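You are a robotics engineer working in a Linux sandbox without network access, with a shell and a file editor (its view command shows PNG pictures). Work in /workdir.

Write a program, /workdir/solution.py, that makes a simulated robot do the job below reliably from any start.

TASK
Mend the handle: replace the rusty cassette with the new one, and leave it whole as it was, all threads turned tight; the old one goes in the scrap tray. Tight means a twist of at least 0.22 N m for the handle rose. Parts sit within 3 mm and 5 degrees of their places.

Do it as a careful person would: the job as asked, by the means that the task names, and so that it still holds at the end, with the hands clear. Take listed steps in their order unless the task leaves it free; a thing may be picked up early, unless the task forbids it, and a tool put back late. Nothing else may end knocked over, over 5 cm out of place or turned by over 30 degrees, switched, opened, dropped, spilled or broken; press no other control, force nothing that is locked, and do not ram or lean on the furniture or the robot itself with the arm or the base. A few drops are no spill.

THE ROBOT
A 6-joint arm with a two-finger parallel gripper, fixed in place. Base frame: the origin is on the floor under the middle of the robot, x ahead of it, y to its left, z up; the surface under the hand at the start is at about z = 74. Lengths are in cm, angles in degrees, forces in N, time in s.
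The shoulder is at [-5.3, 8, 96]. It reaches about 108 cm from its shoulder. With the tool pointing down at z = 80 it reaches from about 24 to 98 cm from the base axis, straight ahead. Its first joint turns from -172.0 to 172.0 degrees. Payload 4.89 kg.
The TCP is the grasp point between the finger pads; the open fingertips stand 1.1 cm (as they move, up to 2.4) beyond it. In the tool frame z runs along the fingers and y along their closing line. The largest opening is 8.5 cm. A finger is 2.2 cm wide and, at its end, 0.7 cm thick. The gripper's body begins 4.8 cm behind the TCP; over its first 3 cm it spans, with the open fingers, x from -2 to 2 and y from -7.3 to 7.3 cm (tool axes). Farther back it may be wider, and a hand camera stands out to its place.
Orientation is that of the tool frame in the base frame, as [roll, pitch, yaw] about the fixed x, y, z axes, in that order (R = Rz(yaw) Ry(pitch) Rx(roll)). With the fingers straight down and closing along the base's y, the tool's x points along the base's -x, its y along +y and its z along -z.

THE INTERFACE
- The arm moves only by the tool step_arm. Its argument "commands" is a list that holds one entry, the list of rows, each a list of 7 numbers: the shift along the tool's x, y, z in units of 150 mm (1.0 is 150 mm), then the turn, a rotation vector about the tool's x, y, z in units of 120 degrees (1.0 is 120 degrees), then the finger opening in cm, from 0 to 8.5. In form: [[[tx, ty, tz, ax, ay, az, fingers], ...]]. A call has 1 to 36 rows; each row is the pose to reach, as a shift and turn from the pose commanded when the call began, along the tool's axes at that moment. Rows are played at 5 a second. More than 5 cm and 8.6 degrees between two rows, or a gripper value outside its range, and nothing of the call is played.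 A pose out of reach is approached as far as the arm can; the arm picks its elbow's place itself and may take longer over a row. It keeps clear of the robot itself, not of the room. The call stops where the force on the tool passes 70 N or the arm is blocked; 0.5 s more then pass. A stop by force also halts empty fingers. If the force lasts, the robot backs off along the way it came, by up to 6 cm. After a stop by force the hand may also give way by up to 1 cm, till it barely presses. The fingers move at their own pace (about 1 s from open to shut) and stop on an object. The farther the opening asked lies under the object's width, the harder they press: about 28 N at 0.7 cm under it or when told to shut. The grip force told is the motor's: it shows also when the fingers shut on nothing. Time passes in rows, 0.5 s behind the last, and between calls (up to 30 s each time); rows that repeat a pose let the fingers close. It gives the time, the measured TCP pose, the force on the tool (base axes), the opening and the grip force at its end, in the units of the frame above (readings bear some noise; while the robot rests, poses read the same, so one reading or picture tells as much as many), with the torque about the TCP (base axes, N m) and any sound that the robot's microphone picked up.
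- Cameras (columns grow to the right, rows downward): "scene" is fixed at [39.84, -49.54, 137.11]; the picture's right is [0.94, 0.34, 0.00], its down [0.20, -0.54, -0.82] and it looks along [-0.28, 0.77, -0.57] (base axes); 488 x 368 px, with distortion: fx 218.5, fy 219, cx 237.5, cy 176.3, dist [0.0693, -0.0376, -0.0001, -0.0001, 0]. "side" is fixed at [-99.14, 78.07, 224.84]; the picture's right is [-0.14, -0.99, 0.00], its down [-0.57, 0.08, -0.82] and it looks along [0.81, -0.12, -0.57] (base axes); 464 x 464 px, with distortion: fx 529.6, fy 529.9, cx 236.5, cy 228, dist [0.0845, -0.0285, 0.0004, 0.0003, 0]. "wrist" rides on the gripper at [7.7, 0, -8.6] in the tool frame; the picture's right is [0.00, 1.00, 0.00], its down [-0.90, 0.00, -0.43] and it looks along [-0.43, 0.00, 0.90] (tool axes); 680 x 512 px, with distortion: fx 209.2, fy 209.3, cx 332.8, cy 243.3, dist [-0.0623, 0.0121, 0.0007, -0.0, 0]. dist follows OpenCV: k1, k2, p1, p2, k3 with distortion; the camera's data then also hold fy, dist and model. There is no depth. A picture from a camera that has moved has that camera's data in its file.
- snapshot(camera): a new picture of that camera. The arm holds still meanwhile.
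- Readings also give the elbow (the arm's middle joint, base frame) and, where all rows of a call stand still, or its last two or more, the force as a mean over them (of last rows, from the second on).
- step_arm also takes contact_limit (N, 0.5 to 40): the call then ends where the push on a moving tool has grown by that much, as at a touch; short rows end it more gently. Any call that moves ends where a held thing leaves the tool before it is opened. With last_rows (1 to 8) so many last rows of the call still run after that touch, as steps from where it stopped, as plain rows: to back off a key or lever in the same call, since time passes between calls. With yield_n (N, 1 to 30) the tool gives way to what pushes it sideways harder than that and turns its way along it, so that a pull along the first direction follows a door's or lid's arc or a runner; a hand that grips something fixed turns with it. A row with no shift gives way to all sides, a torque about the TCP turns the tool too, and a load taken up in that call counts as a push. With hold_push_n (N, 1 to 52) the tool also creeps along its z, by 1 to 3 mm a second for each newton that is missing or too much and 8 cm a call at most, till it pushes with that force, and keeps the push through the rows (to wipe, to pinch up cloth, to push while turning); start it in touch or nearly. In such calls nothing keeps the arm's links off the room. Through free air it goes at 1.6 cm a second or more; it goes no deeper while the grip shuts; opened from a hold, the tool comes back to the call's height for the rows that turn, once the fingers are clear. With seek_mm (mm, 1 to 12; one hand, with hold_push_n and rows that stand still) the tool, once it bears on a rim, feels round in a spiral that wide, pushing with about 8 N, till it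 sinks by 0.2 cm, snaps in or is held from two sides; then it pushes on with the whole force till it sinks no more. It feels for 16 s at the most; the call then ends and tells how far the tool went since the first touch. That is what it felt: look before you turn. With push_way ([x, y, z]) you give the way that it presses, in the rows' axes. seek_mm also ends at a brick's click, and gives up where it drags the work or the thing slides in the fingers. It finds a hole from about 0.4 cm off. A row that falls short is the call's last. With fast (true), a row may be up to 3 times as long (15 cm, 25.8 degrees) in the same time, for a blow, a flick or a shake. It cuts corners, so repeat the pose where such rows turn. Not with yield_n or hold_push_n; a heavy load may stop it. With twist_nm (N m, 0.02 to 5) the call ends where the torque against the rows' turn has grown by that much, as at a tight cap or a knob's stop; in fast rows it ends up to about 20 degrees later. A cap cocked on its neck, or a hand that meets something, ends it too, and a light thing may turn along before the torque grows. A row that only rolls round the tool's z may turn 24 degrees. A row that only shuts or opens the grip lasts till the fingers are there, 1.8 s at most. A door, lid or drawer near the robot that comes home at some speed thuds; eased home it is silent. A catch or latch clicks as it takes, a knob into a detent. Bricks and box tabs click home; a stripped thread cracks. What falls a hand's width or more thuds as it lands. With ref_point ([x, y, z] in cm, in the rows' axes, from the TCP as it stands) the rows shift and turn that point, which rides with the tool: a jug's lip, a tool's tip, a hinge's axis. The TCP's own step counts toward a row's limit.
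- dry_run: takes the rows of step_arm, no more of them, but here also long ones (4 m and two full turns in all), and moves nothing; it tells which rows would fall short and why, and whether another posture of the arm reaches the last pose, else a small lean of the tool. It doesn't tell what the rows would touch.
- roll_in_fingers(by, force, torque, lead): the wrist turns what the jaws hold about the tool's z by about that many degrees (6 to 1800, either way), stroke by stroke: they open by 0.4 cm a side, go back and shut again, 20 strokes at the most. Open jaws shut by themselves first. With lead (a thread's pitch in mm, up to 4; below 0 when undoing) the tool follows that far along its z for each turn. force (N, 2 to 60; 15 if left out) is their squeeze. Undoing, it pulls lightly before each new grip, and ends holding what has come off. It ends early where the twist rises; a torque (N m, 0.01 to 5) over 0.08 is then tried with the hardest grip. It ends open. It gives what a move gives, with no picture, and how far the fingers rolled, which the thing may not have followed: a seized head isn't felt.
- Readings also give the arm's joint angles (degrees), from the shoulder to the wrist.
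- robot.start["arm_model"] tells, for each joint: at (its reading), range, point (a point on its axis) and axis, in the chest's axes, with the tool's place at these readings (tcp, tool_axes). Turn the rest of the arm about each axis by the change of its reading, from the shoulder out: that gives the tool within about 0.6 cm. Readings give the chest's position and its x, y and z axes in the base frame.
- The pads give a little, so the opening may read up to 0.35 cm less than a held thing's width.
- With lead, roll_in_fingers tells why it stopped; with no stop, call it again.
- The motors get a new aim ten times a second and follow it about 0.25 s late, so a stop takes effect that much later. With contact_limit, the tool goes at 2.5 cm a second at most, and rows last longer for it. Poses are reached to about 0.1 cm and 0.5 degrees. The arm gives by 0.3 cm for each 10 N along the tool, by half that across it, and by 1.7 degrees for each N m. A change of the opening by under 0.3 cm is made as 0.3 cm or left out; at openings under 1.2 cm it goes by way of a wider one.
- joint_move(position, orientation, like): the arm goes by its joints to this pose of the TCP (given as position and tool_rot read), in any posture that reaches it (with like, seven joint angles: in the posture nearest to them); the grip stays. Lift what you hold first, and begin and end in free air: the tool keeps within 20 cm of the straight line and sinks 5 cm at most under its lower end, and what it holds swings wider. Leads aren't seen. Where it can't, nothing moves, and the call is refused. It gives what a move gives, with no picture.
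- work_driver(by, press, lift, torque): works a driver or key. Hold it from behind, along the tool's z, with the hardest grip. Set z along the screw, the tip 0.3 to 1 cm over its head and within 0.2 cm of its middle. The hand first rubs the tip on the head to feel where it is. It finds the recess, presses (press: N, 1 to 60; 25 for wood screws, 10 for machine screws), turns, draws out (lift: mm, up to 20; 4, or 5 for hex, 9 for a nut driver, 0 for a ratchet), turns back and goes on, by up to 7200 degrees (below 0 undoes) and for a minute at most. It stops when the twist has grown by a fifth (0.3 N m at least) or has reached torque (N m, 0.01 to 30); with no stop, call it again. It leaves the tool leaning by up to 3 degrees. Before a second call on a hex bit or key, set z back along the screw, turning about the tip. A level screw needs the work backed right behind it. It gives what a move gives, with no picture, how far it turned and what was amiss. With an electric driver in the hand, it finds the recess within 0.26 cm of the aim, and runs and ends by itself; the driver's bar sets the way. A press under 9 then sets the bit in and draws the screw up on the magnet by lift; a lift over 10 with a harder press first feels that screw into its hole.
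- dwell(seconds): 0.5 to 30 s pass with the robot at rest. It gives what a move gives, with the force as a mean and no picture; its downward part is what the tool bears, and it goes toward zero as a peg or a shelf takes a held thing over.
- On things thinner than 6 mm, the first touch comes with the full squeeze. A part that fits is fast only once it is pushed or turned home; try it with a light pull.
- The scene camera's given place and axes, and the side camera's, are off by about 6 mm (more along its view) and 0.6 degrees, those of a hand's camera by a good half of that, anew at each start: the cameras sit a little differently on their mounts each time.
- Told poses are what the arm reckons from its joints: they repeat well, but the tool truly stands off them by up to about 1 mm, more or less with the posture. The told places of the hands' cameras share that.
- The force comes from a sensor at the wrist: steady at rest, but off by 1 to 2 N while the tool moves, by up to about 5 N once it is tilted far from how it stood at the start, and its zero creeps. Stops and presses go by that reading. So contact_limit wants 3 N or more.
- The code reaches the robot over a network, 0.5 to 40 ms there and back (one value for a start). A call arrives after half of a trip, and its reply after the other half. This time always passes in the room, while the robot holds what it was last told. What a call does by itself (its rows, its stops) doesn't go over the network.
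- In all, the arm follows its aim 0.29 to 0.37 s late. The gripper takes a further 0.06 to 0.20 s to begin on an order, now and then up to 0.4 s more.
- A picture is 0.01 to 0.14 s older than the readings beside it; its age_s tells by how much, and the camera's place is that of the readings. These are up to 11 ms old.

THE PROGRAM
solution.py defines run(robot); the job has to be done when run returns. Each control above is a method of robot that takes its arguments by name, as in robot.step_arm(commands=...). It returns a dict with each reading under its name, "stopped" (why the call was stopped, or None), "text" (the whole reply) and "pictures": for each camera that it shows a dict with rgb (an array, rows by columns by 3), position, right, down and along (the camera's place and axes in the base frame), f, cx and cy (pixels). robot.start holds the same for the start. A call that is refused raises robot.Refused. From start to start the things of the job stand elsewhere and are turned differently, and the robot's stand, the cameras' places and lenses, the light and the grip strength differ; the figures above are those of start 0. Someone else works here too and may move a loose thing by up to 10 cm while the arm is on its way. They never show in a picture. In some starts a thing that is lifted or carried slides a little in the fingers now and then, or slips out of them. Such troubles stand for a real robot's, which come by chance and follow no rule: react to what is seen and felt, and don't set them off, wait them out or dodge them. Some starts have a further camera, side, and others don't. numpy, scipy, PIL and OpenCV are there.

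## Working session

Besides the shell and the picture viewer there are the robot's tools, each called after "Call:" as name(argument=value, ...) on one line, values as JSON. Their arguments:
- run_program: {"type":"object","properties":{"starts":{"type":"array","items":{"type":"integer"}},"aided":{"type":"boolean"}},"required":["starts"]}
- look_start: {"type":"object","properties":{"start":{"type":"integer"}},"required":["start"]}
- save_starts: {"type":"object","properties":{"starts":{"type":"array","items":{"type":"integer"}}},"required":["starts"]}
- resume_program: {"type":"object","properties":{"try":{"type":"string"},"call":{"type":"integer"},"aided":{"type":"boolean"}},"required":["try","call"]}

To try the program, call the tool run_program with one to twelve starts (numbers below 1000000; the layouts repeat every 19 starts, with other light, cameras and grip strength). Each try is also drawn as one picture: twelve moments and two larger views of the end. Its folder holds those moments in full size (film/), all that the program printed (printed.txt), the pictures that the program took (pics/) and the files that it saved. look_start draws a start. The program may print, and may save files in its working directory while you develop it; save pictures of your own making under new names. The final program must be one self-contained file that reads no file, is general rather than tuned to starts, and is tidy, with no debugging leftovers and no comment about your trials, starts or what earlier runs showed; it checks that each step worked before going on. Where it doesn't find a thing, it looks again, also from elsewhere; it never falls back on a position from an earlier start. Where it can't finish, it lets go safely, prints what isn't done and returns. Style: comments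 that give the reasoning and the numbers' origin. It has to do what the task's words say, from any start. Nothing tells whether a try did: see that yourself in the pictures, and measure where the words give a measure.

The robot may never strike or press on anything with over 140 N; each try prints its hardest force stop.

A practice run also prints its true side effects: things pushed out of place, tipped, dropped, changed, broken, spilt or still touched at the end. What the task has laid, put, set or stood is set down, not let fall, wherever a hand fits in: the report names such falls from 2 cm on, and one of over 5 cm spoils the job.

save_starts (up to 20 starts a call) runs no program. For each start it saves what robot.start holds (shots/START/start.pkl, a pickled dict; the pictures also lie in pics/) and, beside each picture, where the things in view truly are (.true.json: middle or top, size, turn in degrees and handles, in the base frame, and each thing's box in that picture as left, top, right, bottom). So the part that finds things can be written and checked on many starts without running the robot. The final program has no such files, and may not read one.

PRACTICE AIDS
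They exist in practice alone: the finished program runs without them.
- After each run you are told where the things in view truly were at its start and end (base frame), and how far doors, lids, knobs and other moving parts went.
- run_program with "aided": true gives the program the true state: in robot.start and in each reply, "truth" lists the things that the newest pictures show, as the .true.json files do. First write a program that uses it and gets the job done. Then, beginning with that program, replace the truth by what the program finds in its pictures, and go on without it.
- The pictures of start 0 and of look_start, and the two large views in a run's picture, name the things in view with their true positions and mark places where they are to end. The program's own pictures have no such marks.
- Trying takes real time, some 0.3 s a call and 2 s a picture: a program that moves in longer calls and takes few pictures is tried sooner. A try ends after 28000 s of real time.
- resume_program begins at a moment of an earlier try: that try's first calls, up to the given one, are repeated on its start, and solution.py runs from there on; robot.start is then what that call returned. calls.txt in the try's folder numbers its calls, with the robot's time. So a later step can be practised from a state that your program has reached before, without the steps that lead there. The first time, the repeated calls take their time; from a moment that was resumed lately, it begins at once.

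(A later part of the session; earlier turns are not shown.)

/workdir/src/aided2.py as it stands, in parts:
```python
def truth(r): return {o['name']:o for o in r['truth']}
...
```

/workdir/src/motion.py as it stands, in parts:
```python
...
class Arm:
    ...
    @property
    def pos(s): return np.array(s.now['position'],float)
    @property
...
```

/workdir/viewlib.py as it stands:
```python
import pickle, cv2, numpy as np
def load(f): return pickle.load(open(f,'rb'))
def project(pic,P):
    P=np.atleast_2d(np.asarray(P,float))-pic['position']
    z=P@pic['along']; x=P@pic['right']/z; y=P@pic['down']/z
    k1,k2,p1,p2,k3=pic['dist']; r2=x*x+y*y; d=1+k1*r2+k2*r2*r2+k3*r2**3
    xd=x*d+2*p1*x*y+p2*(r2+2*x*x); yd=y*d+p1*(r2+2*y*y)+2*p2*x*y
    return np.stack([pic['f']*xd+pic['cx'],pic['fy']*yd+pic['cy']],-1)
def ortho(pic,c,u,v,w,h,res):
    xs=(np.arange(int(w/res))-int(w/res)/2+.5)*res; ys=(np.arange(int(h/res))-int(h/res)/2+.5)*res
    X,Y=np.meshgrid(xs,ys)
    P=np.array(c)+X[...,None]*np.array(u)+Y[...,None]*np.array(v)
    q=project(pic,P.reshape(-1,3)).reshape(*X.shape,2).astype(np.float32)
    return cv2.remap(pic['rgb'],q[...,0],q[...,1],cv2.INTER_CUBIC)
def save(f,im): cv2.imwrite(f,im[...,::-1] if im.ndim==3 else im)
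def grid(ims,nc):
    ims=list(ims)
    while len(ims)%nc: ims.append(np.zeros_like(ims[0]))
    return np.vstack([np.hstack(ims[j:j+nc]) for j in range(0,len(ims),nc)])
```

View /workdir/v/a.png

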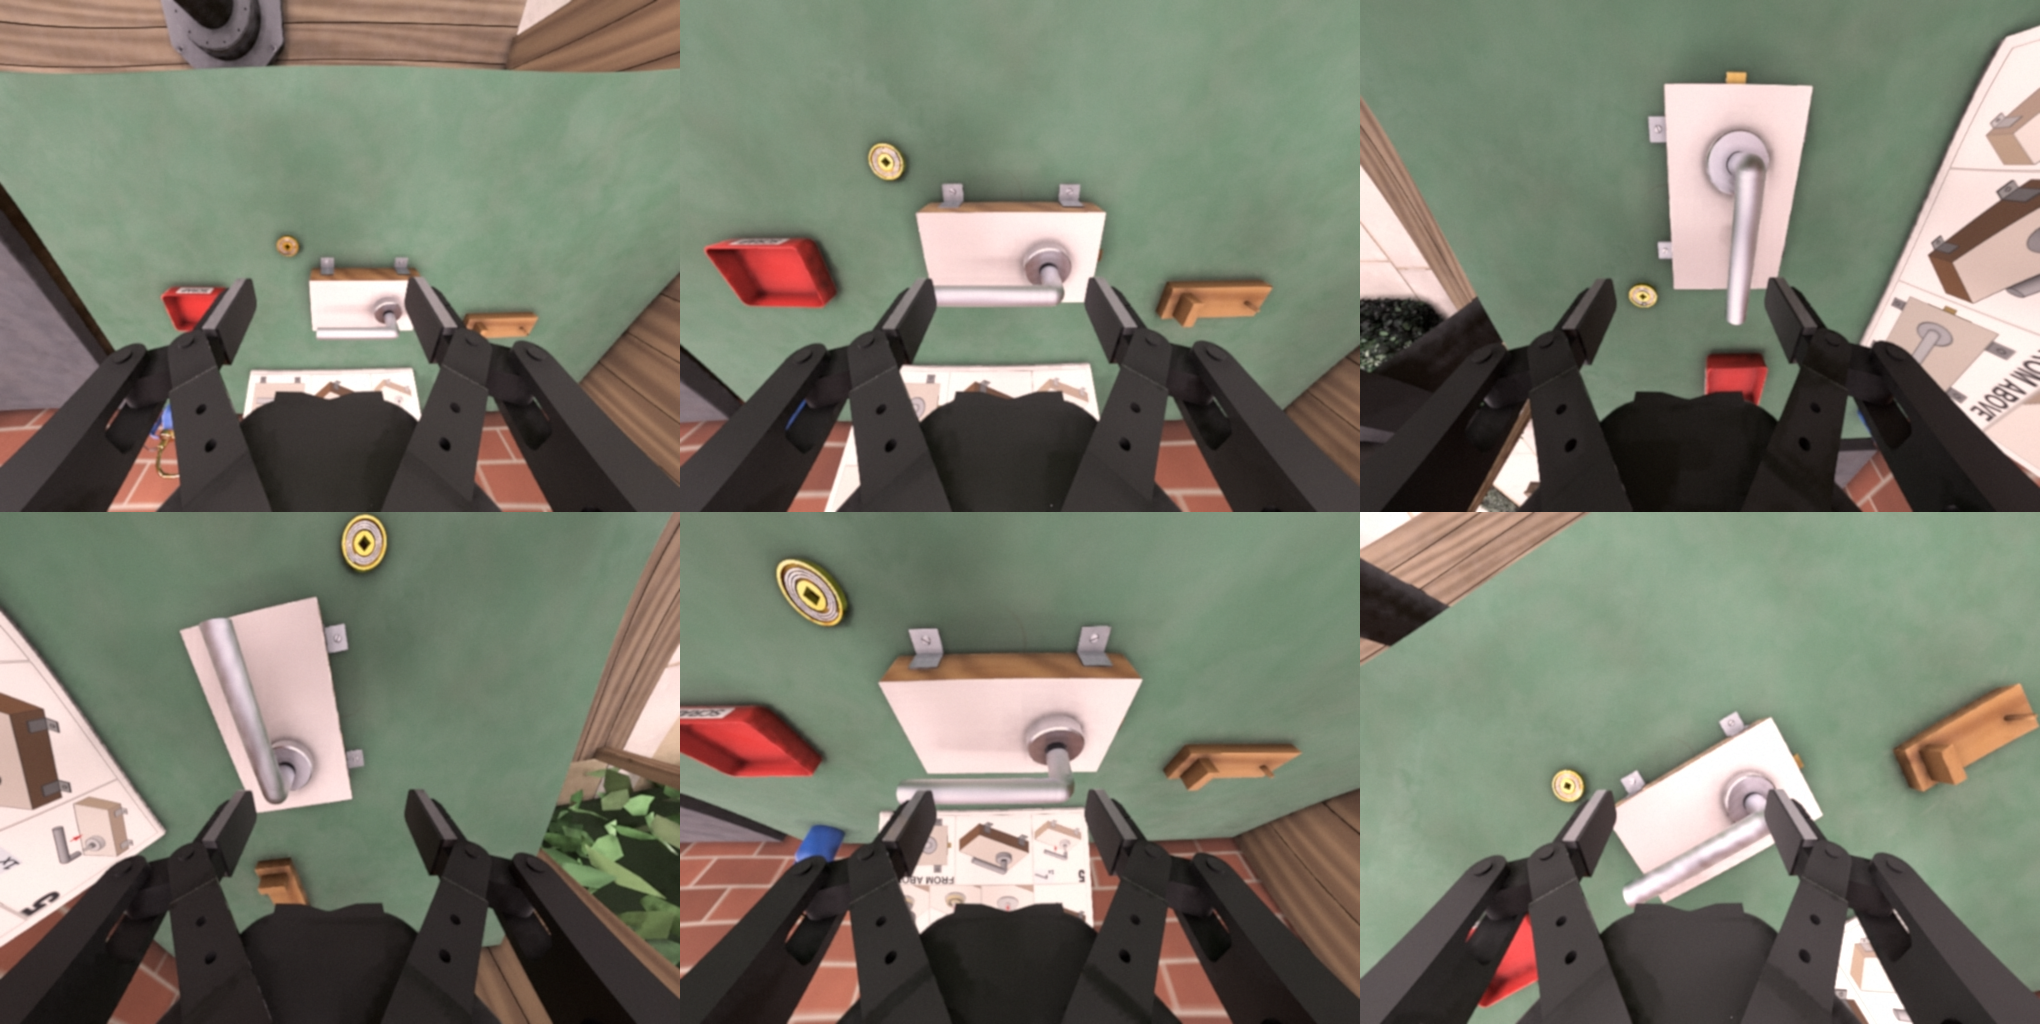

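```bash
cd /workdir && cat > src/a_base.py <<'EOF'
import cv2
import numpy as np
from scipy.spatial.transform import Rotation

UP = np.array([0.0, 0.0, 1.0])


def vec(*values):
    return np.array(values, float)


def unit(v):
    return v / np.maximum(np.linalg.norm(v, axis=-1, keepdims=True), 1e-9)


def rot(axes, degrees):
    return Rotation.from_euler(axes, degrees, degrees=True).as_matrix()


def turn(rotvec):
    return Rotation.from_rotvec(rotvec, degrees=True).as_matrix()


def wrap(angle, period=360.0):
    return (angle + period / 2) % period - period / 2


def bearing(v):
    return np.degrees(np.arctan2(v[1], v[0]))


def fingertip(opening):
    """How far the fingertips stand beyond the TCP; they swing on an arc (felt on the table)."""
    return np.interp(opening, [0, 2.6, 3.8, 5.25, 7.0, 8.5], [2.45, 2.41, 2.25, 2.03, 1.6, 1.1])
EOF
cat > src/b_view.py <<'EOF'


class View:
    """A picture with its camera; `hand` is (TCP, tool axes, opening) for the wrist camera."""

    def __init__(self, picture, hand=None, mount=np.zeros(6)):
        self.picture, self.hand = picture, hand
        self.rgb = cv2.GaussianBlur(picture["rgb"].astype(np.float32), (0, 0), 0.7)
        self.remount(mount)

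    def remount(self, mount):
        """Correct the told camera pose by a shift (cm) and a turn (degrees) in its own axes."""
        axes = np.array([self.picture[k] for k in ("right", "down", "along")]).T
        self.position = self.picture["position"] + axes @ mount[:3]
        self.axes = axes @ turn(mount[3:])

    def project(self, points):
        local = (points - self.position) @ self.axes
        depth = np.maximum(local[..., 2], 1e-3)
        # The lens polynomial folds back far outside the picture, so the angle is capped.
        x, y = (np.clip(local[..., k] / depth, -2.5, 2.5) for k in (0, 1))
        pic = self.picture
        k1, k2, p1, p2, k3 = pic.get("dist", np.zeros(5))
        r2 = x * x + y * y
        gain = 1 + r2 * (k1 + r2 * (k2 + r2 * k3))
        u = x * gain + 2 * p1 * x * y + p2 * (r2 + 2 * x * x)
        v = y * gain + 2 * p2 * x * y + p1 * (r2 + 2 * y * y)
        return np.stack([pic["f"] * u + pic["cx"], pic.get("fy", pic["f"]) * v + pic["cy"]], -1)

    def sees(self, points, margin=0.15):
        """Which points lie in the picture and not behind the gripper."""
        pixels = self.project(points)
        size = self.rgb.shape[1::-1]
        seen = np.all((pixels > 2) & (pixels < np.subtract(size, 3)), -1)
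        seen &= (points - self.position) @ self.axes[:, 2] > 1
        if self.hand is not None:
            tcp, axes, opening = self.hand
            eye, ends = (self.position - tcp) @ axes, (points - tcp) @ axes
            for x in (1.15, 0.4, -0.4, -1.15):      # the ray is tested where it crosses the fingers
                share = (eye[0] - x) / np.maximum(eye[0] - ends[..., 0], 1e-6)
                y, z = (eye[k] + share * (ends[..., k] - eye[k]) for k in (1, 2))
                back, out = fingertip(opening) + margin - z, np.abs(y) - opening / 2
                width = 0.9 + margin + 0.35 * back + 1.2 * np.maximum(back - 2.5, 0)
                finger = (back > 0) & (out > -margin) & (out < width)
                seen &= ~((share < 1) & (finger | (z < -3.6)))
        return seen

    def sample(self, pixels, image=None):
        image = self.rgb if image is None else image
        flat = pixels.reshape(-1, 2).astype(np.float32)
        count = len(flat)
        flat = np.resize(flat, (-(-count // 1000), 1000, 2))    # remap takes under 32768 a side
        values = cv2.remap(image, flat, None, cv2.INTER_LINEAR, borderMode=cv2.BORDER_REPLICATE)
        return values.reshape(-1, *image.shape[2:])[:count].reshape(pixels.shape[:-1] + image.shape[2:])

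    def colours(self, points):
        return self.sample(self.project(points))


def level_grid(centre, half, step, z):
    """Points of a level square, rows along y."""
    ticks = np.arange(-half, half + step / 2, step)
    x, y = np.meshgrid(centre[0] + ticks, centre[1] + ticks)
    return np.stack([x, y, np.full_like(x, z)], -1)


def is_green(rgb):
    return rgb[..., 1] > 1.06 * np.maximum(rgb[..., 0], 0.97 * rgb[..., 2]) + 2


def is_red(rgb):
    return rgb[..., 0] > 1.6 * np.maximum(rgb[..., 1], rgb[..., 2]) + 10


def is_white(rgb):
    return (rgb.min(-1) > 0.72 * rgb.max(-1)) & (rgb.mean(-1) > 130) & ~is_green(rgb)


def door_candidates(views, centre, half):
    """Likely places (score, x, y, yaw modulo 180) of a white 20 x 12 cm top on a green table."""
    step = 0.5
    points = level_grid(centre, half, step, 78.4)
    ticks = level_grid((0, 0), 18, step, 0)
    yaws = np.arange(0, 180, 5)
    total, weight = (np.zeros((len(yaws),) + points.shape[:2], np.float32) for _ in range(2))
    for view in views:
        rgb, seen = view.colours(points), view.sees(points)
        white = np.where(is_white(rgb), 1, -1) * seen
        green = np.where(is_green(rgb), 1, -1) * seen
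        for k, yaw in enumerate(yaws):
            local = np.abs(ticks @ rot("z", yaw))
            outside = np.maximum(local[..., 0] - 10, local[..., 1] - 6)

            def mean(image, zone):
                return cv2.filter2D(image.astype(np.float32), -1, (zone / zone.sum()).astype(np.float32))

            total[k] += (mean(white, outside < 0) - mean(white, (outside > 0) & (outside < 2))
                         + 0.5 * mean(green, (outside > 2) & (outside < 6))) / 2.5
            weight[k] += mean(seen, outside < 2)
    score = total / np.maximum(weight, 0.5 + 0.5 * weight)
    best, found = score.max(0), []
    while len(found) < 4:
        row, col = np.unravel_index(best.argmax(), best.shape)
        found.append((best[row, col], *points[row, col, :2], yaws[score[:, row, col].argmax()]))
        best[np.linalg.norm(points - points[row, col], axis=-1) < 15] = -9
    return found
EOF
cat > t3.py <<'EOF'
exec(open('src/a_base.py').read()+open('src/b_view.py').read())
import pickle,json,glob,time
np.set_printoptions(suppress=True,precision=2)
for s in range(19):
    st=pickle.load(open(f'shots/{s}/start.pkl','rb'))
    T={}
    for f in glob.glob(f'shots/{s}/**/*.true.json',recursive=True):
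        j=json.load(open(f)); 
        for o in (j if isinstance(j,list) else j['things']): T[o['name']]=o
    r=T['handle rose']; c=np.array(r['centre'])+rot('z',r['yaw'])@[4,0,0]
    vs=[View(p,(np.array(st['position']),rot('xyz',st['tool_rot']),8.5) if k=='wrist' else None) for k,p in st['pictures'].items()]
    t=time.time(); cs=door_candidates(vs,(0,0),105)
    print(s,len(vs),round(time.time()-t,1),[(round(float(x[0]),2),round(float(np.hypot(x[1]-c[0],x[2]-c[1])),1),int(wrap(x[3]-r['yaw'],180))) for x in cs[:3]])
EOF
python t3.py
```

```text
0 3 4.7 [(0.55, 1.0, 5), (0.43, 153.8, 15), (0.37, 147.7, 15)]
1 3 4.6 [(0.69, 0.5, 0), (0.46, 117.6, 0), (0.45, 35.8, -45)]
2 3 4.6 [(0.5, 127.8, 0), (0.48, 2.4, -5), (0.36, 138.2, 10)]
3 3 4.7 [(0.62, 0.4, -5), (0.53, 138.1, -5), (0.44, 162.9, -45)]
4 3 4.6 [(0.56, 0.4, 5), (0.37, 58.4, -45), (0.34, 28.3, 0)]
5 3 4.4 [(0.68, 0.1, -5), (0.48, 166.6, -75), (0.46, 152.1, -75)]
6 3 4.6 [(0.5, 1.0, 5), (0.46, 61.6, 45), (0.39, 171.6, 30)]
7 3 4.7 [(0.62, 1.7, 5), (0.32, 49.1, 60), (0.31, 28.9, 80)]
8 3 4.7 [(0.58, 1.0, 5), (0.53, 136.6, -5), (0.37, 47.9, -45)]
9 3 4.5 [(0.76, 0.5, 0), (0.51, 35.7, -45), (0.41, 33.3, -45)]
10 3 4.4 [(0.48, 150.9, 5), (0.46, 0.7, 5), (0.42, 44.6, -45)]
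11 3 4.5 [(0.6, 0.6, 5), (0.55, 56.5, -35), (0.42, 59.5, -45)]
12 3 4.7 [(0.53, 144.0, 0), (0.46, 0.6, 0), (0.34, 39.5, -45)]
13 3 4.7 [(0.76, 0.1, 0), (0.5, 51.4, 70), (0.5, 115.3, 65)]
14 3 4.5 [(0.56, 0.4, -5), (0.33, 32.5, 80), (0.33, 58.6, 45)]
15 3 4.9 [(0.6, 0.9, 5), (0.45, 24.8, 85), (0.36, 46.4, -45)]
16 3 4.8 [(0.61, 1.0, -5), (0.41, 29.2, -45), (0.39, 176.8, 45)]
17 3 4.5 [(0.67, 0.6, 0), (0.43, 31.7, -45), (0.39, 32.1, 45)]
18 3 4.4 [(0.62, 0.7, 0), (0.48, 50.3, -90), (0.43, 62.5, -40)]
```

```bash
cd /workdir && python - <<'EOF'
s=open('src/b_view.py').read()
i=s.index('def door_candidates')
s=s[:i]+'''def door_candidates(views, centre, half, step):
    """Likely places (score, x, y, yaw modulo 180) of a white 20 x 12 cm top on a green table."""
    points = level_grid(centre, half, step, 78.4)
    white, green, seen = (np.zeros(points.shape[:2], np.float32) for _ in range(3))
    for view in views:
        # A view counts by how sharply it shows the spot.
        sight = points - view.position
        weight = view.sees(points) * view.picture["f"] * np.abs(sight[..., 2]) ** 0.5 / (sight ** 2).sum(-1) ** 0.75
        rgb = view.colours(points)
        white += weight * is_white(rgb)
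        green += weight * is_green(rgb)
        seen += weight
    white, green = white / (seen + 0.05), green / (seen + 0.05)

    def mean(image, zone):
        return cv2.filter2D(image, -1, (zone / zone.sum()).astype(np.float32))

    yaws, scores = np.arange(0, 180, 5), []
    for yaw in yaws:
        local = np.abs(level_grid((0, 0), 20, step, 0) @ rot("z", yaw))
        outside = np.maximum(local[..., 0] - 10, local[..., 1] - 6)
        contrast = mean(white, outside < 0) - mean(white, (outside > 0) & (outside < 2.5))
        scores.append(contrast * np.minimum(1, mean(green, (outside > 2) & (outside < 7)) / 0.6))
    scores = np.array(scores)
    best, found = scores.max(0), []
    while len(found) < 3:
        row, col = np.unravel_index(best.argmax(), best.shape)
        found.append((best[row, col], *points[row, col, :2], yaws[scores[:, row, col].argmax()]))
        best[np.linalg.norm(points - points[row, col], axis=-1) < 15] = -1
    return found
'''
open('src/b_view.py','w').write(s)
EOF
sed -i 's/door_candidates(vs,(0,0),105)/door_candidates(vs,(0,0),105,1.)+door_candidates([v for v in vs if v.rgb.shape[0]!=464],(0,0),105,1.)/; s/for x in cs\[:3\]/for x in cs[:2]+cs[3:5]/' t3.py; python t3.py
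```

```text
0 3 0.5 [(0.66, 1.5, 0), (0.39, 29.1, -45), (0.61, 1.5, 0), (0.57, 28.5, 80)]
1 3 0.5 [(0.78, 0.6, 0), (0.28, 28.6, -45), (0.84, 0.6, 0), (0.32, 19.3, -45)]
2 3 0.4 [(0.58, 1.9, -5), (0.41, 33.9, 0), (0.65, 2.1, 0), (0.48, 33.9, 0)]
3 3 0.5 [(0.75, 0.2, 0), (0.58, 49.1, -45), (0.75, 0.9, 0), (0.46, 31.2, 45)]
4 3 0.5 [(0.69, 0.2, 0), (0.28, 24.7, -15), (0.72, 0.2, 0), (0.44, 37.2, -90)]
5 3 0.5 [(0.72, 0.8, 0), (0.48, 24.4, 75), (0.85, 0.6, 0), (0.55, 26.7, 80)]
6 3 0.5 [(0.61, 1.0, 0), (0.39, 61.6, 45), (0.54, 1.0, 10), (0.32, 20.5, 75)]
7 3 0.5 [(0.8, 1.0, 0), (0.38, 29.9, 45), (0.8, 1.0, 0), (0.41, 29.9, 45)]
8 3 0.5 [(0.75, 1.0, 0), (0.31, 58.2, 45), (0.62, 2.2, 10), (0.34, 26.3, 0)]
9 3 0.5 [(0.83, 0.5, 0), (0.41, 32.5, -5), (0.83, 0.5, 0), (0.45, 32.6, -15)]
10 3 0.5 [(0.65, 0.7, 0), (0.29, 30.4, 45), (0.62, 0.5, 0), (0.44, 33.7, 75)]
11 3 0.5 [(0.71, 0.6, 0), (0.34, 28.7, 75), (0.63, 0.6, 10), (0.58, 29.7, -90)]
12 3 0.5 [(0.64, 0.2, 0), (0.51, 40.0, -45), (0.56, 2.9, 45), (0.44, 31.7, 45)]
13 3 0.5 [(0.79, 0.8, 0), (0.48, 46.6, 75), (0.8, 0.8, 0), (0.47, 46.6, 75)]
14 3 0.5 [(0.72, 0.7, 0), (0.39, 58.2, 45), (0.58, 2.7, 15), (0.55, 32.5, 80)]
15 3 0.5 [(0.71, 1.2, 0), (0.41, 24.8, 85), (0.54, 24.8, -85), (0.53, 0.3, 0)]
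16 3 0.5 [(0.74, 0.6, 0), (0.46, 29.1, -55), (0.79, 0.6, 0), (0.5, 31.8, 75)]
17 3 0.5 [(0.76, 0.1, 0), (0.4, 32.1, 45), (0.85, 0.1, 0), (0.54, 32.2, 65)]
18 3 0.5 [(0.72, 1.0, 0), (0.32, 26.9, -90), (0.75, 1.0, 0), (0.39, 26.2, -80)]
```

```bash
cd /workdir && cat > src/c_door.py <<'EOF'


def door_rim():
    """Points and tangents round the door's top, in the door's axes from the spindle's foot."""
    corners = np.array([[-6, -6, 0], [14, -6, 0], [14, 6, 0], [-6, 6, 0]], float)
    sides = np.roll(corners, -1, 0) - corners
    shares = np.linspace(0.04, 0.96, 40)[:, None, None]
    return (corners + shares * sides).reshape(-1, 3), np.tile(unit(sides), (len(shares), 1))


def fit_door(views, door, mount=None):
    """Fit the door's x, y, z and yaw to its top's edges, and the camera's mount if one is given.

    Returns door, mount and the share of the rim in view that lies on an edge.
    """
    rim, tangents = door_rim()
    guess = np.concatenate([door, np.zeros(6) if mount is None else mount])
    # Spread of each unknown: the height is "about" known, the mount to 3 mm and 0.4 degrees.
    prior = np.concatenate([door, np.zeros(6)])
    spread = vec(50, 50, 1, 90, 0.4, 0.4, 0.4, 0.5, 0.5, 0.5)

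    def pixels(view, x, ahead=0.0):
        if mount is not None:
            view.remount(x[4:])
        points = x[:3] + (rim + ahead * tangents) @ rot("z", x[3]).T
        return view.project(points), view.sees(points, 0.4)

    for reach in (14, 8, 4, 2.5, 2.5):
        offsets, matches = np.arange(-reach, reach + 0.1, 0.5), []
        for view in views:
            at, seen = pixels(view, guess)
            normals = unit(pixels(view, guess, 0.1)[0] - at)[:, ::-1] * (-1, 1)     # outward
            profile = view.sample(at[:, None] + offsets[:, None] * normals[:, None])
            # Blue falls most, both toward the brown sides and toward the green table.
            fall = profile[:, :-2, 2] - profile[:, 2:, 2]
            peak = fall.argmax(1)[:, None]
            weights = np.maximum(fall - 0.5 * fall.max(1)[:, None], 0) + 1e-9
            weights *= np.abs(np.arange(fall.shape[1]) - peak) <= 3
            shift = weights @ offsets[1:-1] / weights.sum(1)
            matches.append((view, at + shift[:, None] * normals, normals, seen & (fall.max(1) > 12), seen))

        def misses(x):
            return np.concatenate([((pixels(view, x)[0] - edge) * normals).sum(1)[sharp]
                                   for view, edge, normals, sharp, _ in matches])

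        # Neighbouring points share their errors, so each counts little against the priors.
        guess = least_squares(lambda x: np.concatenate([misses(x), (x - prior) / spread * 0.3]), guess,
                              loss="cauchy", f_scale=reach / 7).x
    share = (np.abs(misses(guess)) < 1).sum() / max(sum(m[4].sum() for m in matches), 80)
    fit_door.res=misses(guess)
    return guess[:4], guess[4:], share
EOF
sed -i 's/^from scipy.spatial.transform import Rotation/from scipy.optimize import least_squares\nfrom scipy.spatial.transform import Rotation/' src/a_base.py
cat > dev.py <<'EOF'
import glob as _g
for _f in sorted(_g.glob('/workdir/src/[a-e]_*.py')): exec(open(_f).read())
import pickle,json,glob,time,os
from viewlib import save,grid,load
np.set_printoptions(suppress=True,precision=2,linewidth=170)
def mk(d,mount=np.zeros(6)):
    if isinstance(d,str): d=load(d)
    v=View(d['pic'],(np.array(d['pos']),rot('xyz',d['rot']),d['w']),mount); v.truth={o['name']:o for o in d.get('truth',[])}; return v
def true_door(v):
    r=v.truth['handle rose']; c=np.array(r['centre'][:2])
    if abs(r['yaw']+45)<1: c=np.round(c/.70711)*.70711
    return vec(*c,78.4,r['yaw'])
EOF
cat > t3.py <<'EOF'
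from dev import *
for s in range(12):
    vs=[mk(f) for f in sorted(glob.glob(f'runs/021_start{s}/s00[1-6]*.pkl'))]
    T=true_door(vs[1]); t=time.time()
    sc,x,y,yaw=door_candidates(vs[:1],T[:2]+[5,5],30,.5)[0]
    yaw=T[3]+wrap(yaw-T[3],180)
    d0=vec(*(vec(x,y,0)-rot('z',yaw)@[4,0,0])[:2],78.4,yaw)
    d1,_,sh1=fit_door(vs[:1],d0)
    d,m,sh=fit_door(vs,d1,np.zeros(6))
    print(s,round(sc,2),d0-T,d1-T,round(sh1,2),'|',d-T,m,round(sh,2),np.median(fit_door.res).round(2),np.median(abs(fit_door.res)).round(2),round(time.time()-t,1))
EOF
python t3.py
```

```text
0 0.55 [ 1.43 -0.44  0.   -5.  ] [-2.39 -1.94  3.94  0.09] 0.89 | [-2.21 -1.89  6.8  -0.55] [ 0.42  1.55 -1.33  0.08 -1.02  0.41] 0.26 -0.01 0.09 1.0
1 0.55 [-0.83 -0.67  0.    0.  ] [-3.49 -2.42  4.72  0.08] 0.87 | [-3.91 -2.13  6.41  0.79] [ 2.66  0.39 -0.77 -0.95 -4.8  -3.11] 0.23 0.03 0.39 2.2
2 0.58 [ 0.17 -0.67  0.    0.  ] [-2.97 -2.26  4.77  0.47] 0.93 | [-3.24 -2.76  5.21  0.69] [-1.48 -0.79 -0.18 -0.76  2.39  0.54] 0.24 -0.06 0.25 1.5
3 0.61 [  1.71   0.28   0.   -10.  ] [-2.67 -1.88  4.    0.15] 0.9 | [-3.17 -1.53  3.94  0.73] [-1.41 -1.56  1.07 -2.28  3.54  0.71] 0.21 -0.13 0.58 2.4
4 0.6 [  2.21   0.28   0.   -10.  ] [-3.02 -1.9   4.77 -0.13] 0.93 | [-3.4  -2.17  5.1  -1.47] [ 0.43 -1.15  0.5  -1.56 -0.36  1.19] 0.27 -0.06 0.16 1.3
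5 0.59 [ 0.93  0.06  0.   -5.  ] [-2.38 -1.9   3.91  0.07] 0.91 | [-2.89 -1.79  6.61  0.98] [-0.41  0.77 -0.82 -1.01  0.97 -0.52] 0.25 -0.03 0.13 1.1
6 0.62 [ 0.93  0.06  0.   -5.  ] [-3.03 -1.99  4.69  0.55] 0.9 | [-3.98 -1.69  7.4   1.08] [ 0.58  1.25 -1.81  0.46  0.21 -0.45] 0.29 0.05 0.11 1.4
7 0.55 [ 0.17 -0.67  0.    0.  ] [-3.79 -2.46  6.15  0.11] 0.86 | [-3.7  -1.92  6.49 -0.44] [ 0.89  0.21 -0.4  -0.36 -0.97 -0.02] 0.25 -0.02 0.14 1.4
8 0.52 [-0.07 -0.44  0.   -5.  ] [-3.14 -2.55  5.37 -0.41] 0.89 | [-4.11 -1.73  7.8   0.65] [ 0.96  1.65 -1.55  0.8   0.05 -0.96] 0.27 0.01 0.11 1.5
9 0.56 [  8.33  -3.17   0.   -90.  ] [  8.54  -2.84  -0.57 -89.65] 0.46 | [  7.01  -4.32  -3.48 -90.49] [ 0.32 -1.34  3.7   1.01 -0.46  0.54] 0.21 0.02 0.18 2.0
10 0.5 [-0.33 -0.17  0.    0.  ] [-2.89 -1.85  4.67  0.04] 0.91 | [-3.54 -1.73  6.4   0.66] [ 0.1   0.53 -0.87 -0.25  0.47 -0.52] 0.26 0.04 0.14 1.3
11 0.64 [ 0.94 -0.43  0.    5.  ] [-2.51 -2.41  4.34  0.03] 0.88 | [-2.91 -2.63  4.66  1.86] [-2.6  -0.86  0.02 -1.07  4.55 -0.14] 0.21 -0.11 0.38 1.9
```

```bash
cd /workdir && python - <<'EOF'
s=open('src/c_door.py').read()
s=s.replace('''    spread = vec(50, 50, 1, 90, 0.4, 0.4, 0.4, 0.5, 0.5, 0.5)
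''','''    spread = vec(50, 50, 0.01 if mount is None else 1, 90, 0.4, 0.4, 0.4, 0.5, 0.5, 0.5)
    lever = np.array([[x, 0, 5.85] for x in np.arange(0, 12.5, 0.5)] + [[0, 0, z] for z in range(1, 6)])
''')
s=s.replace('''        return view.project(points), view.sees(points, 0.4)
''','''        return view.project(points), points
''')
s=s.replace('''            at, seen = pixels(view, guess)
''','''            at, points = pixels(view, guess)
            seen = view.sees(points, 0.4) & ~view.behind(points, guess[:3] + lever @ rot("z", guess[3]).T, 1.5)
''')
s=s.replace('''            # Blue falls most, both toward the brown sides and toward the green table.
            fall = profile[:, :-2, 2] - profile[:, 2:, 2]
''','''            # The weakest colour falls alike toward the brown sides and toward the green table.
            fall = profile[:, :-2].min(-1) - profile[:, 2:].min(-1)
''')
open('src/c_door.py','w').write(s)
s=open('src/b_view.py').read()
s=s.replace('''    def sample(self''','''    def behind(self, points, balls, radius):
        """Which points are hidden by any of these balls."""
        rays, centres = unit(points - self.position), balls - self.position
        return ((centres ** 2).sum(-1) - (rays @ centres.T) ** 2 < radius ** 2).any(-1)

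    def sample(self''')
open('src/b_view.py','w').write(s)
EOF
sed -i 's/door_candidates(vs\[:1\]/door_candidates(vs[:2]/; s/fit_door(vs\[:1\]/fit_door(vs[:2]/' t3.py; python t3.py
```

```text
0 0.74 [ 0.17 -0.67  0.    0.  ] [ 0.39 -0.13 -0.65  0.19] 0.98 | [-0.05  0.05 -0.1  -0.22] [ 0.41  0.19 -0.64  0.32  0.09  0.44] 1.0 -0.03 0.13 0.4
1 0.77 [-0.83 -0.67  0.    0.  ] [-0.66 -0.42 -0.1  -0.06] 0.98 | [-0.08  0.06 -0.12 -0.04] [-0.16  0.65  0.3  -0.02  0.19  0.02] 1.0 -0.01 0.12 0.4
2 0.71 [ 0.17 -0.17  0.    0.  ] [-0.09 -0.3   0.13  0.23] 1.0 | [-0.07  0.08 -0.15  0.03] [0.1  0.19 0.36 0.18 0.28 0.3 ] 0.99 -0.04 0.13 0.4
3 0.77 [ 0.17 -0.17  0.    0.  ] [ 0.07  0.01 -0.5  -0.06] 1.0 | [-0.18  0.09 -0.13  0.07] [ 0.18 -0.13 -0.38 -0.34  0.09 -0.01] 0.99 -0.03 0.13 0.4
4 0.74 [-0.33 -0.17  0.    0.  ] [-0.36  0.03  0.17  0.07] 1.0 | [-0.04  0.09 -0.1  -0.17] [-0.35  0.1   0.36  0.03  0.38  0.31] 0.99 0.0 0.14 0.4
5 0.79 [ 0.17 -0.17  0.    0.  ] [ 0.33  0.03 -0.52 -0.04] 0.99 | [-0.1   0.   -0.2   0.09] [ 0.   -0.24 -0.44 -0.18  0.53  0.06] 0.99 -0.06 0.13 0.4
6 0.77 [-0.06  0.07  0.    5.  ] [ 0.01  0.13 -0.16  0.37] 1.0 | [-0.03 -0.06 -0.18  0.21] [ 0.03 -0.26 -0.04 -0.21 -0.23  0.16] 0.99 -0.03 0.13 0.4
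7 0.7 [-0.33 -0.17  0.    0.  ] [-0.35 -0.06  0.67 -0.04] 1.0 | [-0.04  0.05 -0.18 -0.1 ] [-0.09 -0.17  0.92 -0.19 -0.09  0.04] 0.99 -0.04 0.13 0.4
8 0.7 [-0.33 -0.67  0.    0.  ] [-0.28 -0.45  0.53 -0.54] 0.86 | [-0.11 -0.04 -0.13  0.01] [ 0.04  0.01  0.78 -0.2   0.26 -0.37] 0.99 -0.07 0.18 0.4
9 0.7 [0.17 0.33 0.   0.  ] [0.05 0.1  0.47 0.16] 1.0 | [ 0.08 -0.02 -0.1  -0.12] [-0.07 -0.23  0.5   0.22 -0.06  0.2 ] 1.0 0.0 0.13 0.4
10 0.74 [0.17 0.33 0.   0.  ] [-0.    0.15 -0.08 -0.06] 1.0 | [ 0.15 -0.05 -0.1  -0.02] [-0.08  0.03  0.03  0.   -0.29 -0.29] 1.0 0.05 0.22 0.4
11 0.78 [ 0.17 -0.67  0.    0.  ] [ 0.23 -0.48 -0.23  0.06] 0.99 | [ 0.09  0.   -0.19  0.18] [ 0.09  0.09  0.08 -0.35  0.68 -0.08] 0.99 -0.03 0.12 0.4
```

```bash
cd /workdir && cat > src/c_door.py <<'EOF'


def door_rim():
    """Points and tangents round the door's top, in the door's axes from the spindle's foot."""
    corners = np.array([[-6, -6, 0], [14, -6, 0], [14, 6, 0], [-6, 6, 0]], float)
    sides = np.roll(corners, -1, 0) - corners
    shares = np.linspace(0.04, 0.96, 40)[:, None, None]
    return (corners + shares * sides).reshape(-1, 3), np.tile(unit(sides), (len(shares), 1))


def fit_door(views, door, calibrate):
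    """Fit the door (x, y, z, yaw) to the edges of its top, and if asked the camera's mount too.

    Returns door, mount and the share of the rim in view that lies on an edge.
    """
    rim, tangents = door_rim()
    lever = np.array([[x, 0, 5.85] for x in np.arange(0, 12.5, 0.5)] + [[0, 0, z] for z in range(1, 6)])
    # The last unknown is how many pixels the bright top bleeds outward.
    prior = guess = np.concatenate([door, np.zeros(7)])
    spread = vec(50, 50, 1, 90, 0.3, 0.3, 0.6, 0.4, 0.4, 0.4, 0.5)
    if not calibrate:
        spread[2], spread[4:] = 1e-3, 1e-3

    def placed(x, points):
        return x[:3] + points @ rot("z", x[3]).T

    def pixels(view, x, points):
        view.remount(x[4:10])
        return view.project(placed(x, points))

    for reach in (14, 8, 4, 2.5, 2.5):
        offsets, matches = np.arange(-reach, reach + 0.1, 0.5), []
        for view in views:
            at, points = pixels(view, guess, rim), placed(guess, rim)
            seen = view.sees(points, 0.4) & ~view.behind(points, placed(guess, lever), 1.5)
            outward = unit(pixels(view, guess, rim + 0.1 * tangents) - at)[:, ::-1] * (-1, 1)
            profile = view.sample(at[:, None] + offsets[:, None] * outward[:, None]).min(-1)
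            # The weakest colour falls alike toward the brown sides and toward the green table.
            fall = profile[:, :-2] - profile[:, 2:]
            weights = np.maximum(fall - 0.5 * fall.max(1)[:, None], 0) + 1e-9
            weights *= np.abs(np.arange(fall.shape[1]) - fall.argmax(1)[:, None]) <= 3
            edges = at + (weights @ offsets[1:-1] / weights.sum(1))[:, None] * outward
            matches.append((view, edges, outward, seen & (fall.max(1) > 12), seen))

        def misses(x):
            return np.concatenate([((pixels(view, x, rim) - edges) * outward).sum(1)[sharp] + x[10]
                                   for view, edges, outward, sharp, _ in matches])

        def residuals(x):
            miss = misses(x)
            return np.concatenate([miss / (1 + (7 * miss / reach) ** 2) ** 0.4, 0.5 * (x - prior) / spread])

        guess = least_squares(residuals, guess, x_scale="jac", max_nfev=25).x
    share = (np.abs(misses(guess)) < 1).sum() / max(sum(match[4].sum() for match in matches), 80)
    fit_door.res=misses(guess); fit_door.b=guess[10]
    return guess[:4], guess[4:10], share
EOF
cat > t3.py <<'EOF'
from dev import *
cal={}
for s in range(12):
    vs=[mk(f) for f in sorted(glob.glob(f'runs/021_start{s}/s00[1-6]*.pkl'))]
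    T=true_door(vs[1]); t=time.time()
    sc,x,y,yaw=door_candidates(vs[:2],T[:2]+[5,5],30,.5)[0]
    yaw=T[3]+wrap(yaw-T[3],180)
    d0=vec(*(vec(x,y,0)-rot('z',yaw)@[4,0,0])[:2],78.4,yaw)
    d1,_,sh1=fit_door(vs[:2],d0,False)
    d,m,sh=fit_door(vs,d1,True)
    cal[s]=d,m
    print(s,round(sh1,2),'|',d-T,m,round(sh,2),fit_door.b.round(2),np.median(abs(fit_door.res)).round(2),round(time.time()-t,1))
    for sub in ([1,2,3],[0,1,2,3,4],[1,2,3,5]):
        d2,m2,sh=fit_door([vs[i] for i in sub],d1,True); print('      ',d2-T,m2)
pickle.dump(cal,open('v/cal21.pkl','wb'))
EOF
python t3.py
```

```text
0 0.49 | [-0.03  0.06 -0.12 -0.24] [ 0.46  0.2  -0.66  0.36 -0.01  0.42] 1.0 0.21 0.12 0.5
       [-0.09  0.07 -0.56  0.15] [ 0.44 -0.03 -0.26  0.27  0.07  0.08]
       [-0.03  0.07 -0.12 -0.25] [ 0.45  0.2  -0.67  0.36 -0.    0.44]
       [-0.07  0.07 -0.11 -0.05] [ 0.46  0.17 -0.65  0.3   0.01  0.26]
1 0.98 | [-0.07  0.06 -0.13 -0.05] [-0.13  0.65  0.29 -0.02  0.13  0.  ] 1.0 0.12 0.11 0.5
       [-0.05  0.07 -0.57 -0.22] [-0.12  0.47  0.66 -0.05  0.06  0.16]
       [-0.07  0.06 -0.11 -0.06] [-0.13  0.67  0.26 -0.    0.12 -0.  ]
       [-0.06  0.07 -0.23 -0.09] [-0.12  0.66  0.35  0.05  0.09  0.05]
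2 0.9 | [-0.05  0.09 -0.19 -0.  ] [0.14 0.15 0.33 0.1  0.19 0.32] 1.0 0.28 0.11 0.5
       [-0.1   0.08 -0.13  0.36] [ 0.13  0.2   0.32  0.19  0.28 -0.06]
       [-0.05  0.09 -0.14 -0.  ] [0.15 0.21 0.27 0.16 0.16 0.31]
       [-0.06  0.08 -0.21 -0.  ] [0.16 0.19 0.41 0.26 0.14 0.29]
3 0.48 | [-0.16  0.1  -0.15  0.05] [ 0.21 -0.12 -0.41 -0.3   0.02 -0.02] 0.99 0.17 0.1 0.5
       [-0.16  0.12 -0.31  0.11] [ 0.2  -0.12 -0.33 -0.2   0.07 -0.09]
       [-0.16  0.1  -0.07 -0.02] [ 0.19 -0.01 -0.5  -0.18  0.03  0.08]
       [-0.17  0.12 -0.31  0.13] [ 0.19 -0.1  -0.32 -0.17  0.07 -0.1 ]
4 0.85 | [-0.04  0.09 -0.1  -0.2 ] [-0.33  0.1   0.35  0.03  0.33  0.31] 0.99 0.02 0.13 0.6
       [-0.02  0.1  -0.05 -0.39] [-0.3   0.11  0.26 -0.07  0.2   0.51]
       [-0.04  0.1  -0.03 -0.17] [-0.33  0.19  0.28  0.14  0.33  0.29]
       [-0.04  0.1  -0.25 -0.16] [-0.32  0.04  0.45 -0.01  0.29  0.32]
5 0.47 | [-0.08  0.02 -0.23  0.07] [ 0.07 -0.21 -0.49 -0.13  0.37  0.04] 0.99 0.32 0.1 0.5
       [-0.06  0.03 -0.24 -0.02] [ 0.13 -0.22 -0.51 -0.15  0.26  0.08]
       [-0.08  0.02 -0.26  0.13] [ 0.1  -0.25 -0.46 -0.18  0.32 -0.04]
       [-0.05  0.02 -0.22 -0.13] [ 0.12 -0.2  -0.52 -0.13  0.24  0.19]
6 0.74 | [-0.02 -0.05 -0.21  0.19] [ 0.05 -0.28 -0.06 -0.24 -0.28  0.17] 0.99 0.21 0.1 0.5
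       [-0.   -0.06  0.02 -0.  ] [ 0.08 -0.16 -0.23 -0.17 -0.39  0.31]
       [-0.02 -0.05 -0.21  0.21] [ 0.05 -0.29 -0.06 -0.27 -0.28  0.14]
       [-0.02 -0.06 -0.18  0.14] [ 0.07 -0.22 -0.04 -0.09 -0.33  0.19]
7 0.7 | [-0.02  0.06 -0.21 -0.13] [-0.05 -0.18  0.9  -0.22 -0.18  0.04] 0.99 0.28 0.11 0.5
       [-0.01  0.04  0.38 -0.33] [ 0.    0.04  0.45 -0.23 -0.34  0.2 ]
       [-0.03  0.06 -0.25 -0.07] [-0.03 -0.23  0.94 -0.29 -0.21 -0.04]
       [-0.02  0.04 -0.07 -0.24] [-0.01 -0.15  0.85 -0.23 -0.3   0.12]
8 0.83 | [-0.09 -0.02 -0.15  0.  ] [ 0.09  0.02  0.72 -0.2   0.14 -0.4 ] 0.99 0.37 0.13 0.5
       [-0.05 -0.03  0.21 -0.4 ] [ 0.17  0.2   0.42 -0.13 -0.11 -0.08]
       [-0.09 -0.02 -0.11  0.02] [ 0.1   0.06  0.67 -0.17  0.12 -0.41]
       [-0.08 -0.04 -0.22 -0.18] [ 0.14  0.    0.83 -0.14 -0.   -0.28]
9 0.55 | [ 0.08 -0.02 -0.1  -0.11] [-0.08 -0.23  0.5   0.22 -0.03  0.21] 1.0 -0.04 0.12 0.5
       [ 0.08 -0.03  0.42 -0.1 ] [-0.04 -0.06  0.02  0.08 -0.12  0.15]
       [ 0.08 -0.02 -0.09 -0.05] [-0.02 -0.22  0.48  0.23 -0.15  0.09]
       [ 0.11 -0.03 -0.14 -0.42] [-0.02 -0.29  0.54  0.09 -0.22  0.46]
10 1.0 | [ 0.14 -0.06 -0.08 -0.06] [-0.12 -0.    0.05 -0.07 -0.18 -0.23] 1.0 -0.24 0.18 0.6
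       [ 0.18 -0.07  0.03 -0.5 ] [-0.2  -0.03  0.03 -0.19 -0.09  0.25]
       [ 0.14 -0.06 -0.18 -0.09] [-0.25 -0.13  0.18 -0.23  0.07 -0.05]
       [ 0.11 -0.06  0.1   0.2 ] [-0.24  0.03 -0.07 -0.14  0.15 -0.42]
11 0.73 | [ 0.1   0.01 -0.2   0.18] [ 0.12  0.09  0.07 -0.34  0.62 -0.1 ] 0.99 0.13 0.1 0.5
       [ 0.06  0.02 -0.2   0.5 ] [ 0.1   0.07  0.03 -0.41  0.71 -0.39]
       [ 0.09  0.01 -0.21  0.19] [ 0.11  0.08  0.08 -0.35  0.63 -0.11]
       [ 0.09  0.02 -0.2   0.22] [ 0.13  0.09  0.04 -0.37  0.59 -0.15]
```

```bash
cd /workdir && cat > t4.py <<'EOF'
from dev import *
cal=load('v/cal21.pkl')
ims=[]
for s in (0,1,3,4,8,10):
    d,m=cal[s]
    for tag,name,k,dz in (('rose_high','handle rose',0,.8),('bush_high','nylon bush',1,-.4),('cass_high','cassette',0,.4),('rusty_parked','rusty cassette',0,.4),('cass_over','cassette',0,.4),('rose_over','handle rose',1,.8)):
        v=mk(sorted(glob.glob(f'runs/021_start{s}/*{tag}.pkl'))[k],m)
        c=np.array(v.truth[name]['centre'])+[0,0,dz]
        P=level_grid((0,0),3.3,.025,0)@rot('z',d[3]).T*1+c
        v.rgb=v.picture['rgb'].astype(np.float32)
        im=np.ascontiguousarray(v.colours(P)[::-1].astype(np.uint8))
        for r in range(-3,4): cv2.line(im,(132+40*r,255),(132+40*r,264),(0,0,255),1)
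        ims.append(im)
save('v/a.png',grid(ims,6))
EOF
python t4.py
```

```text
(no output)
```

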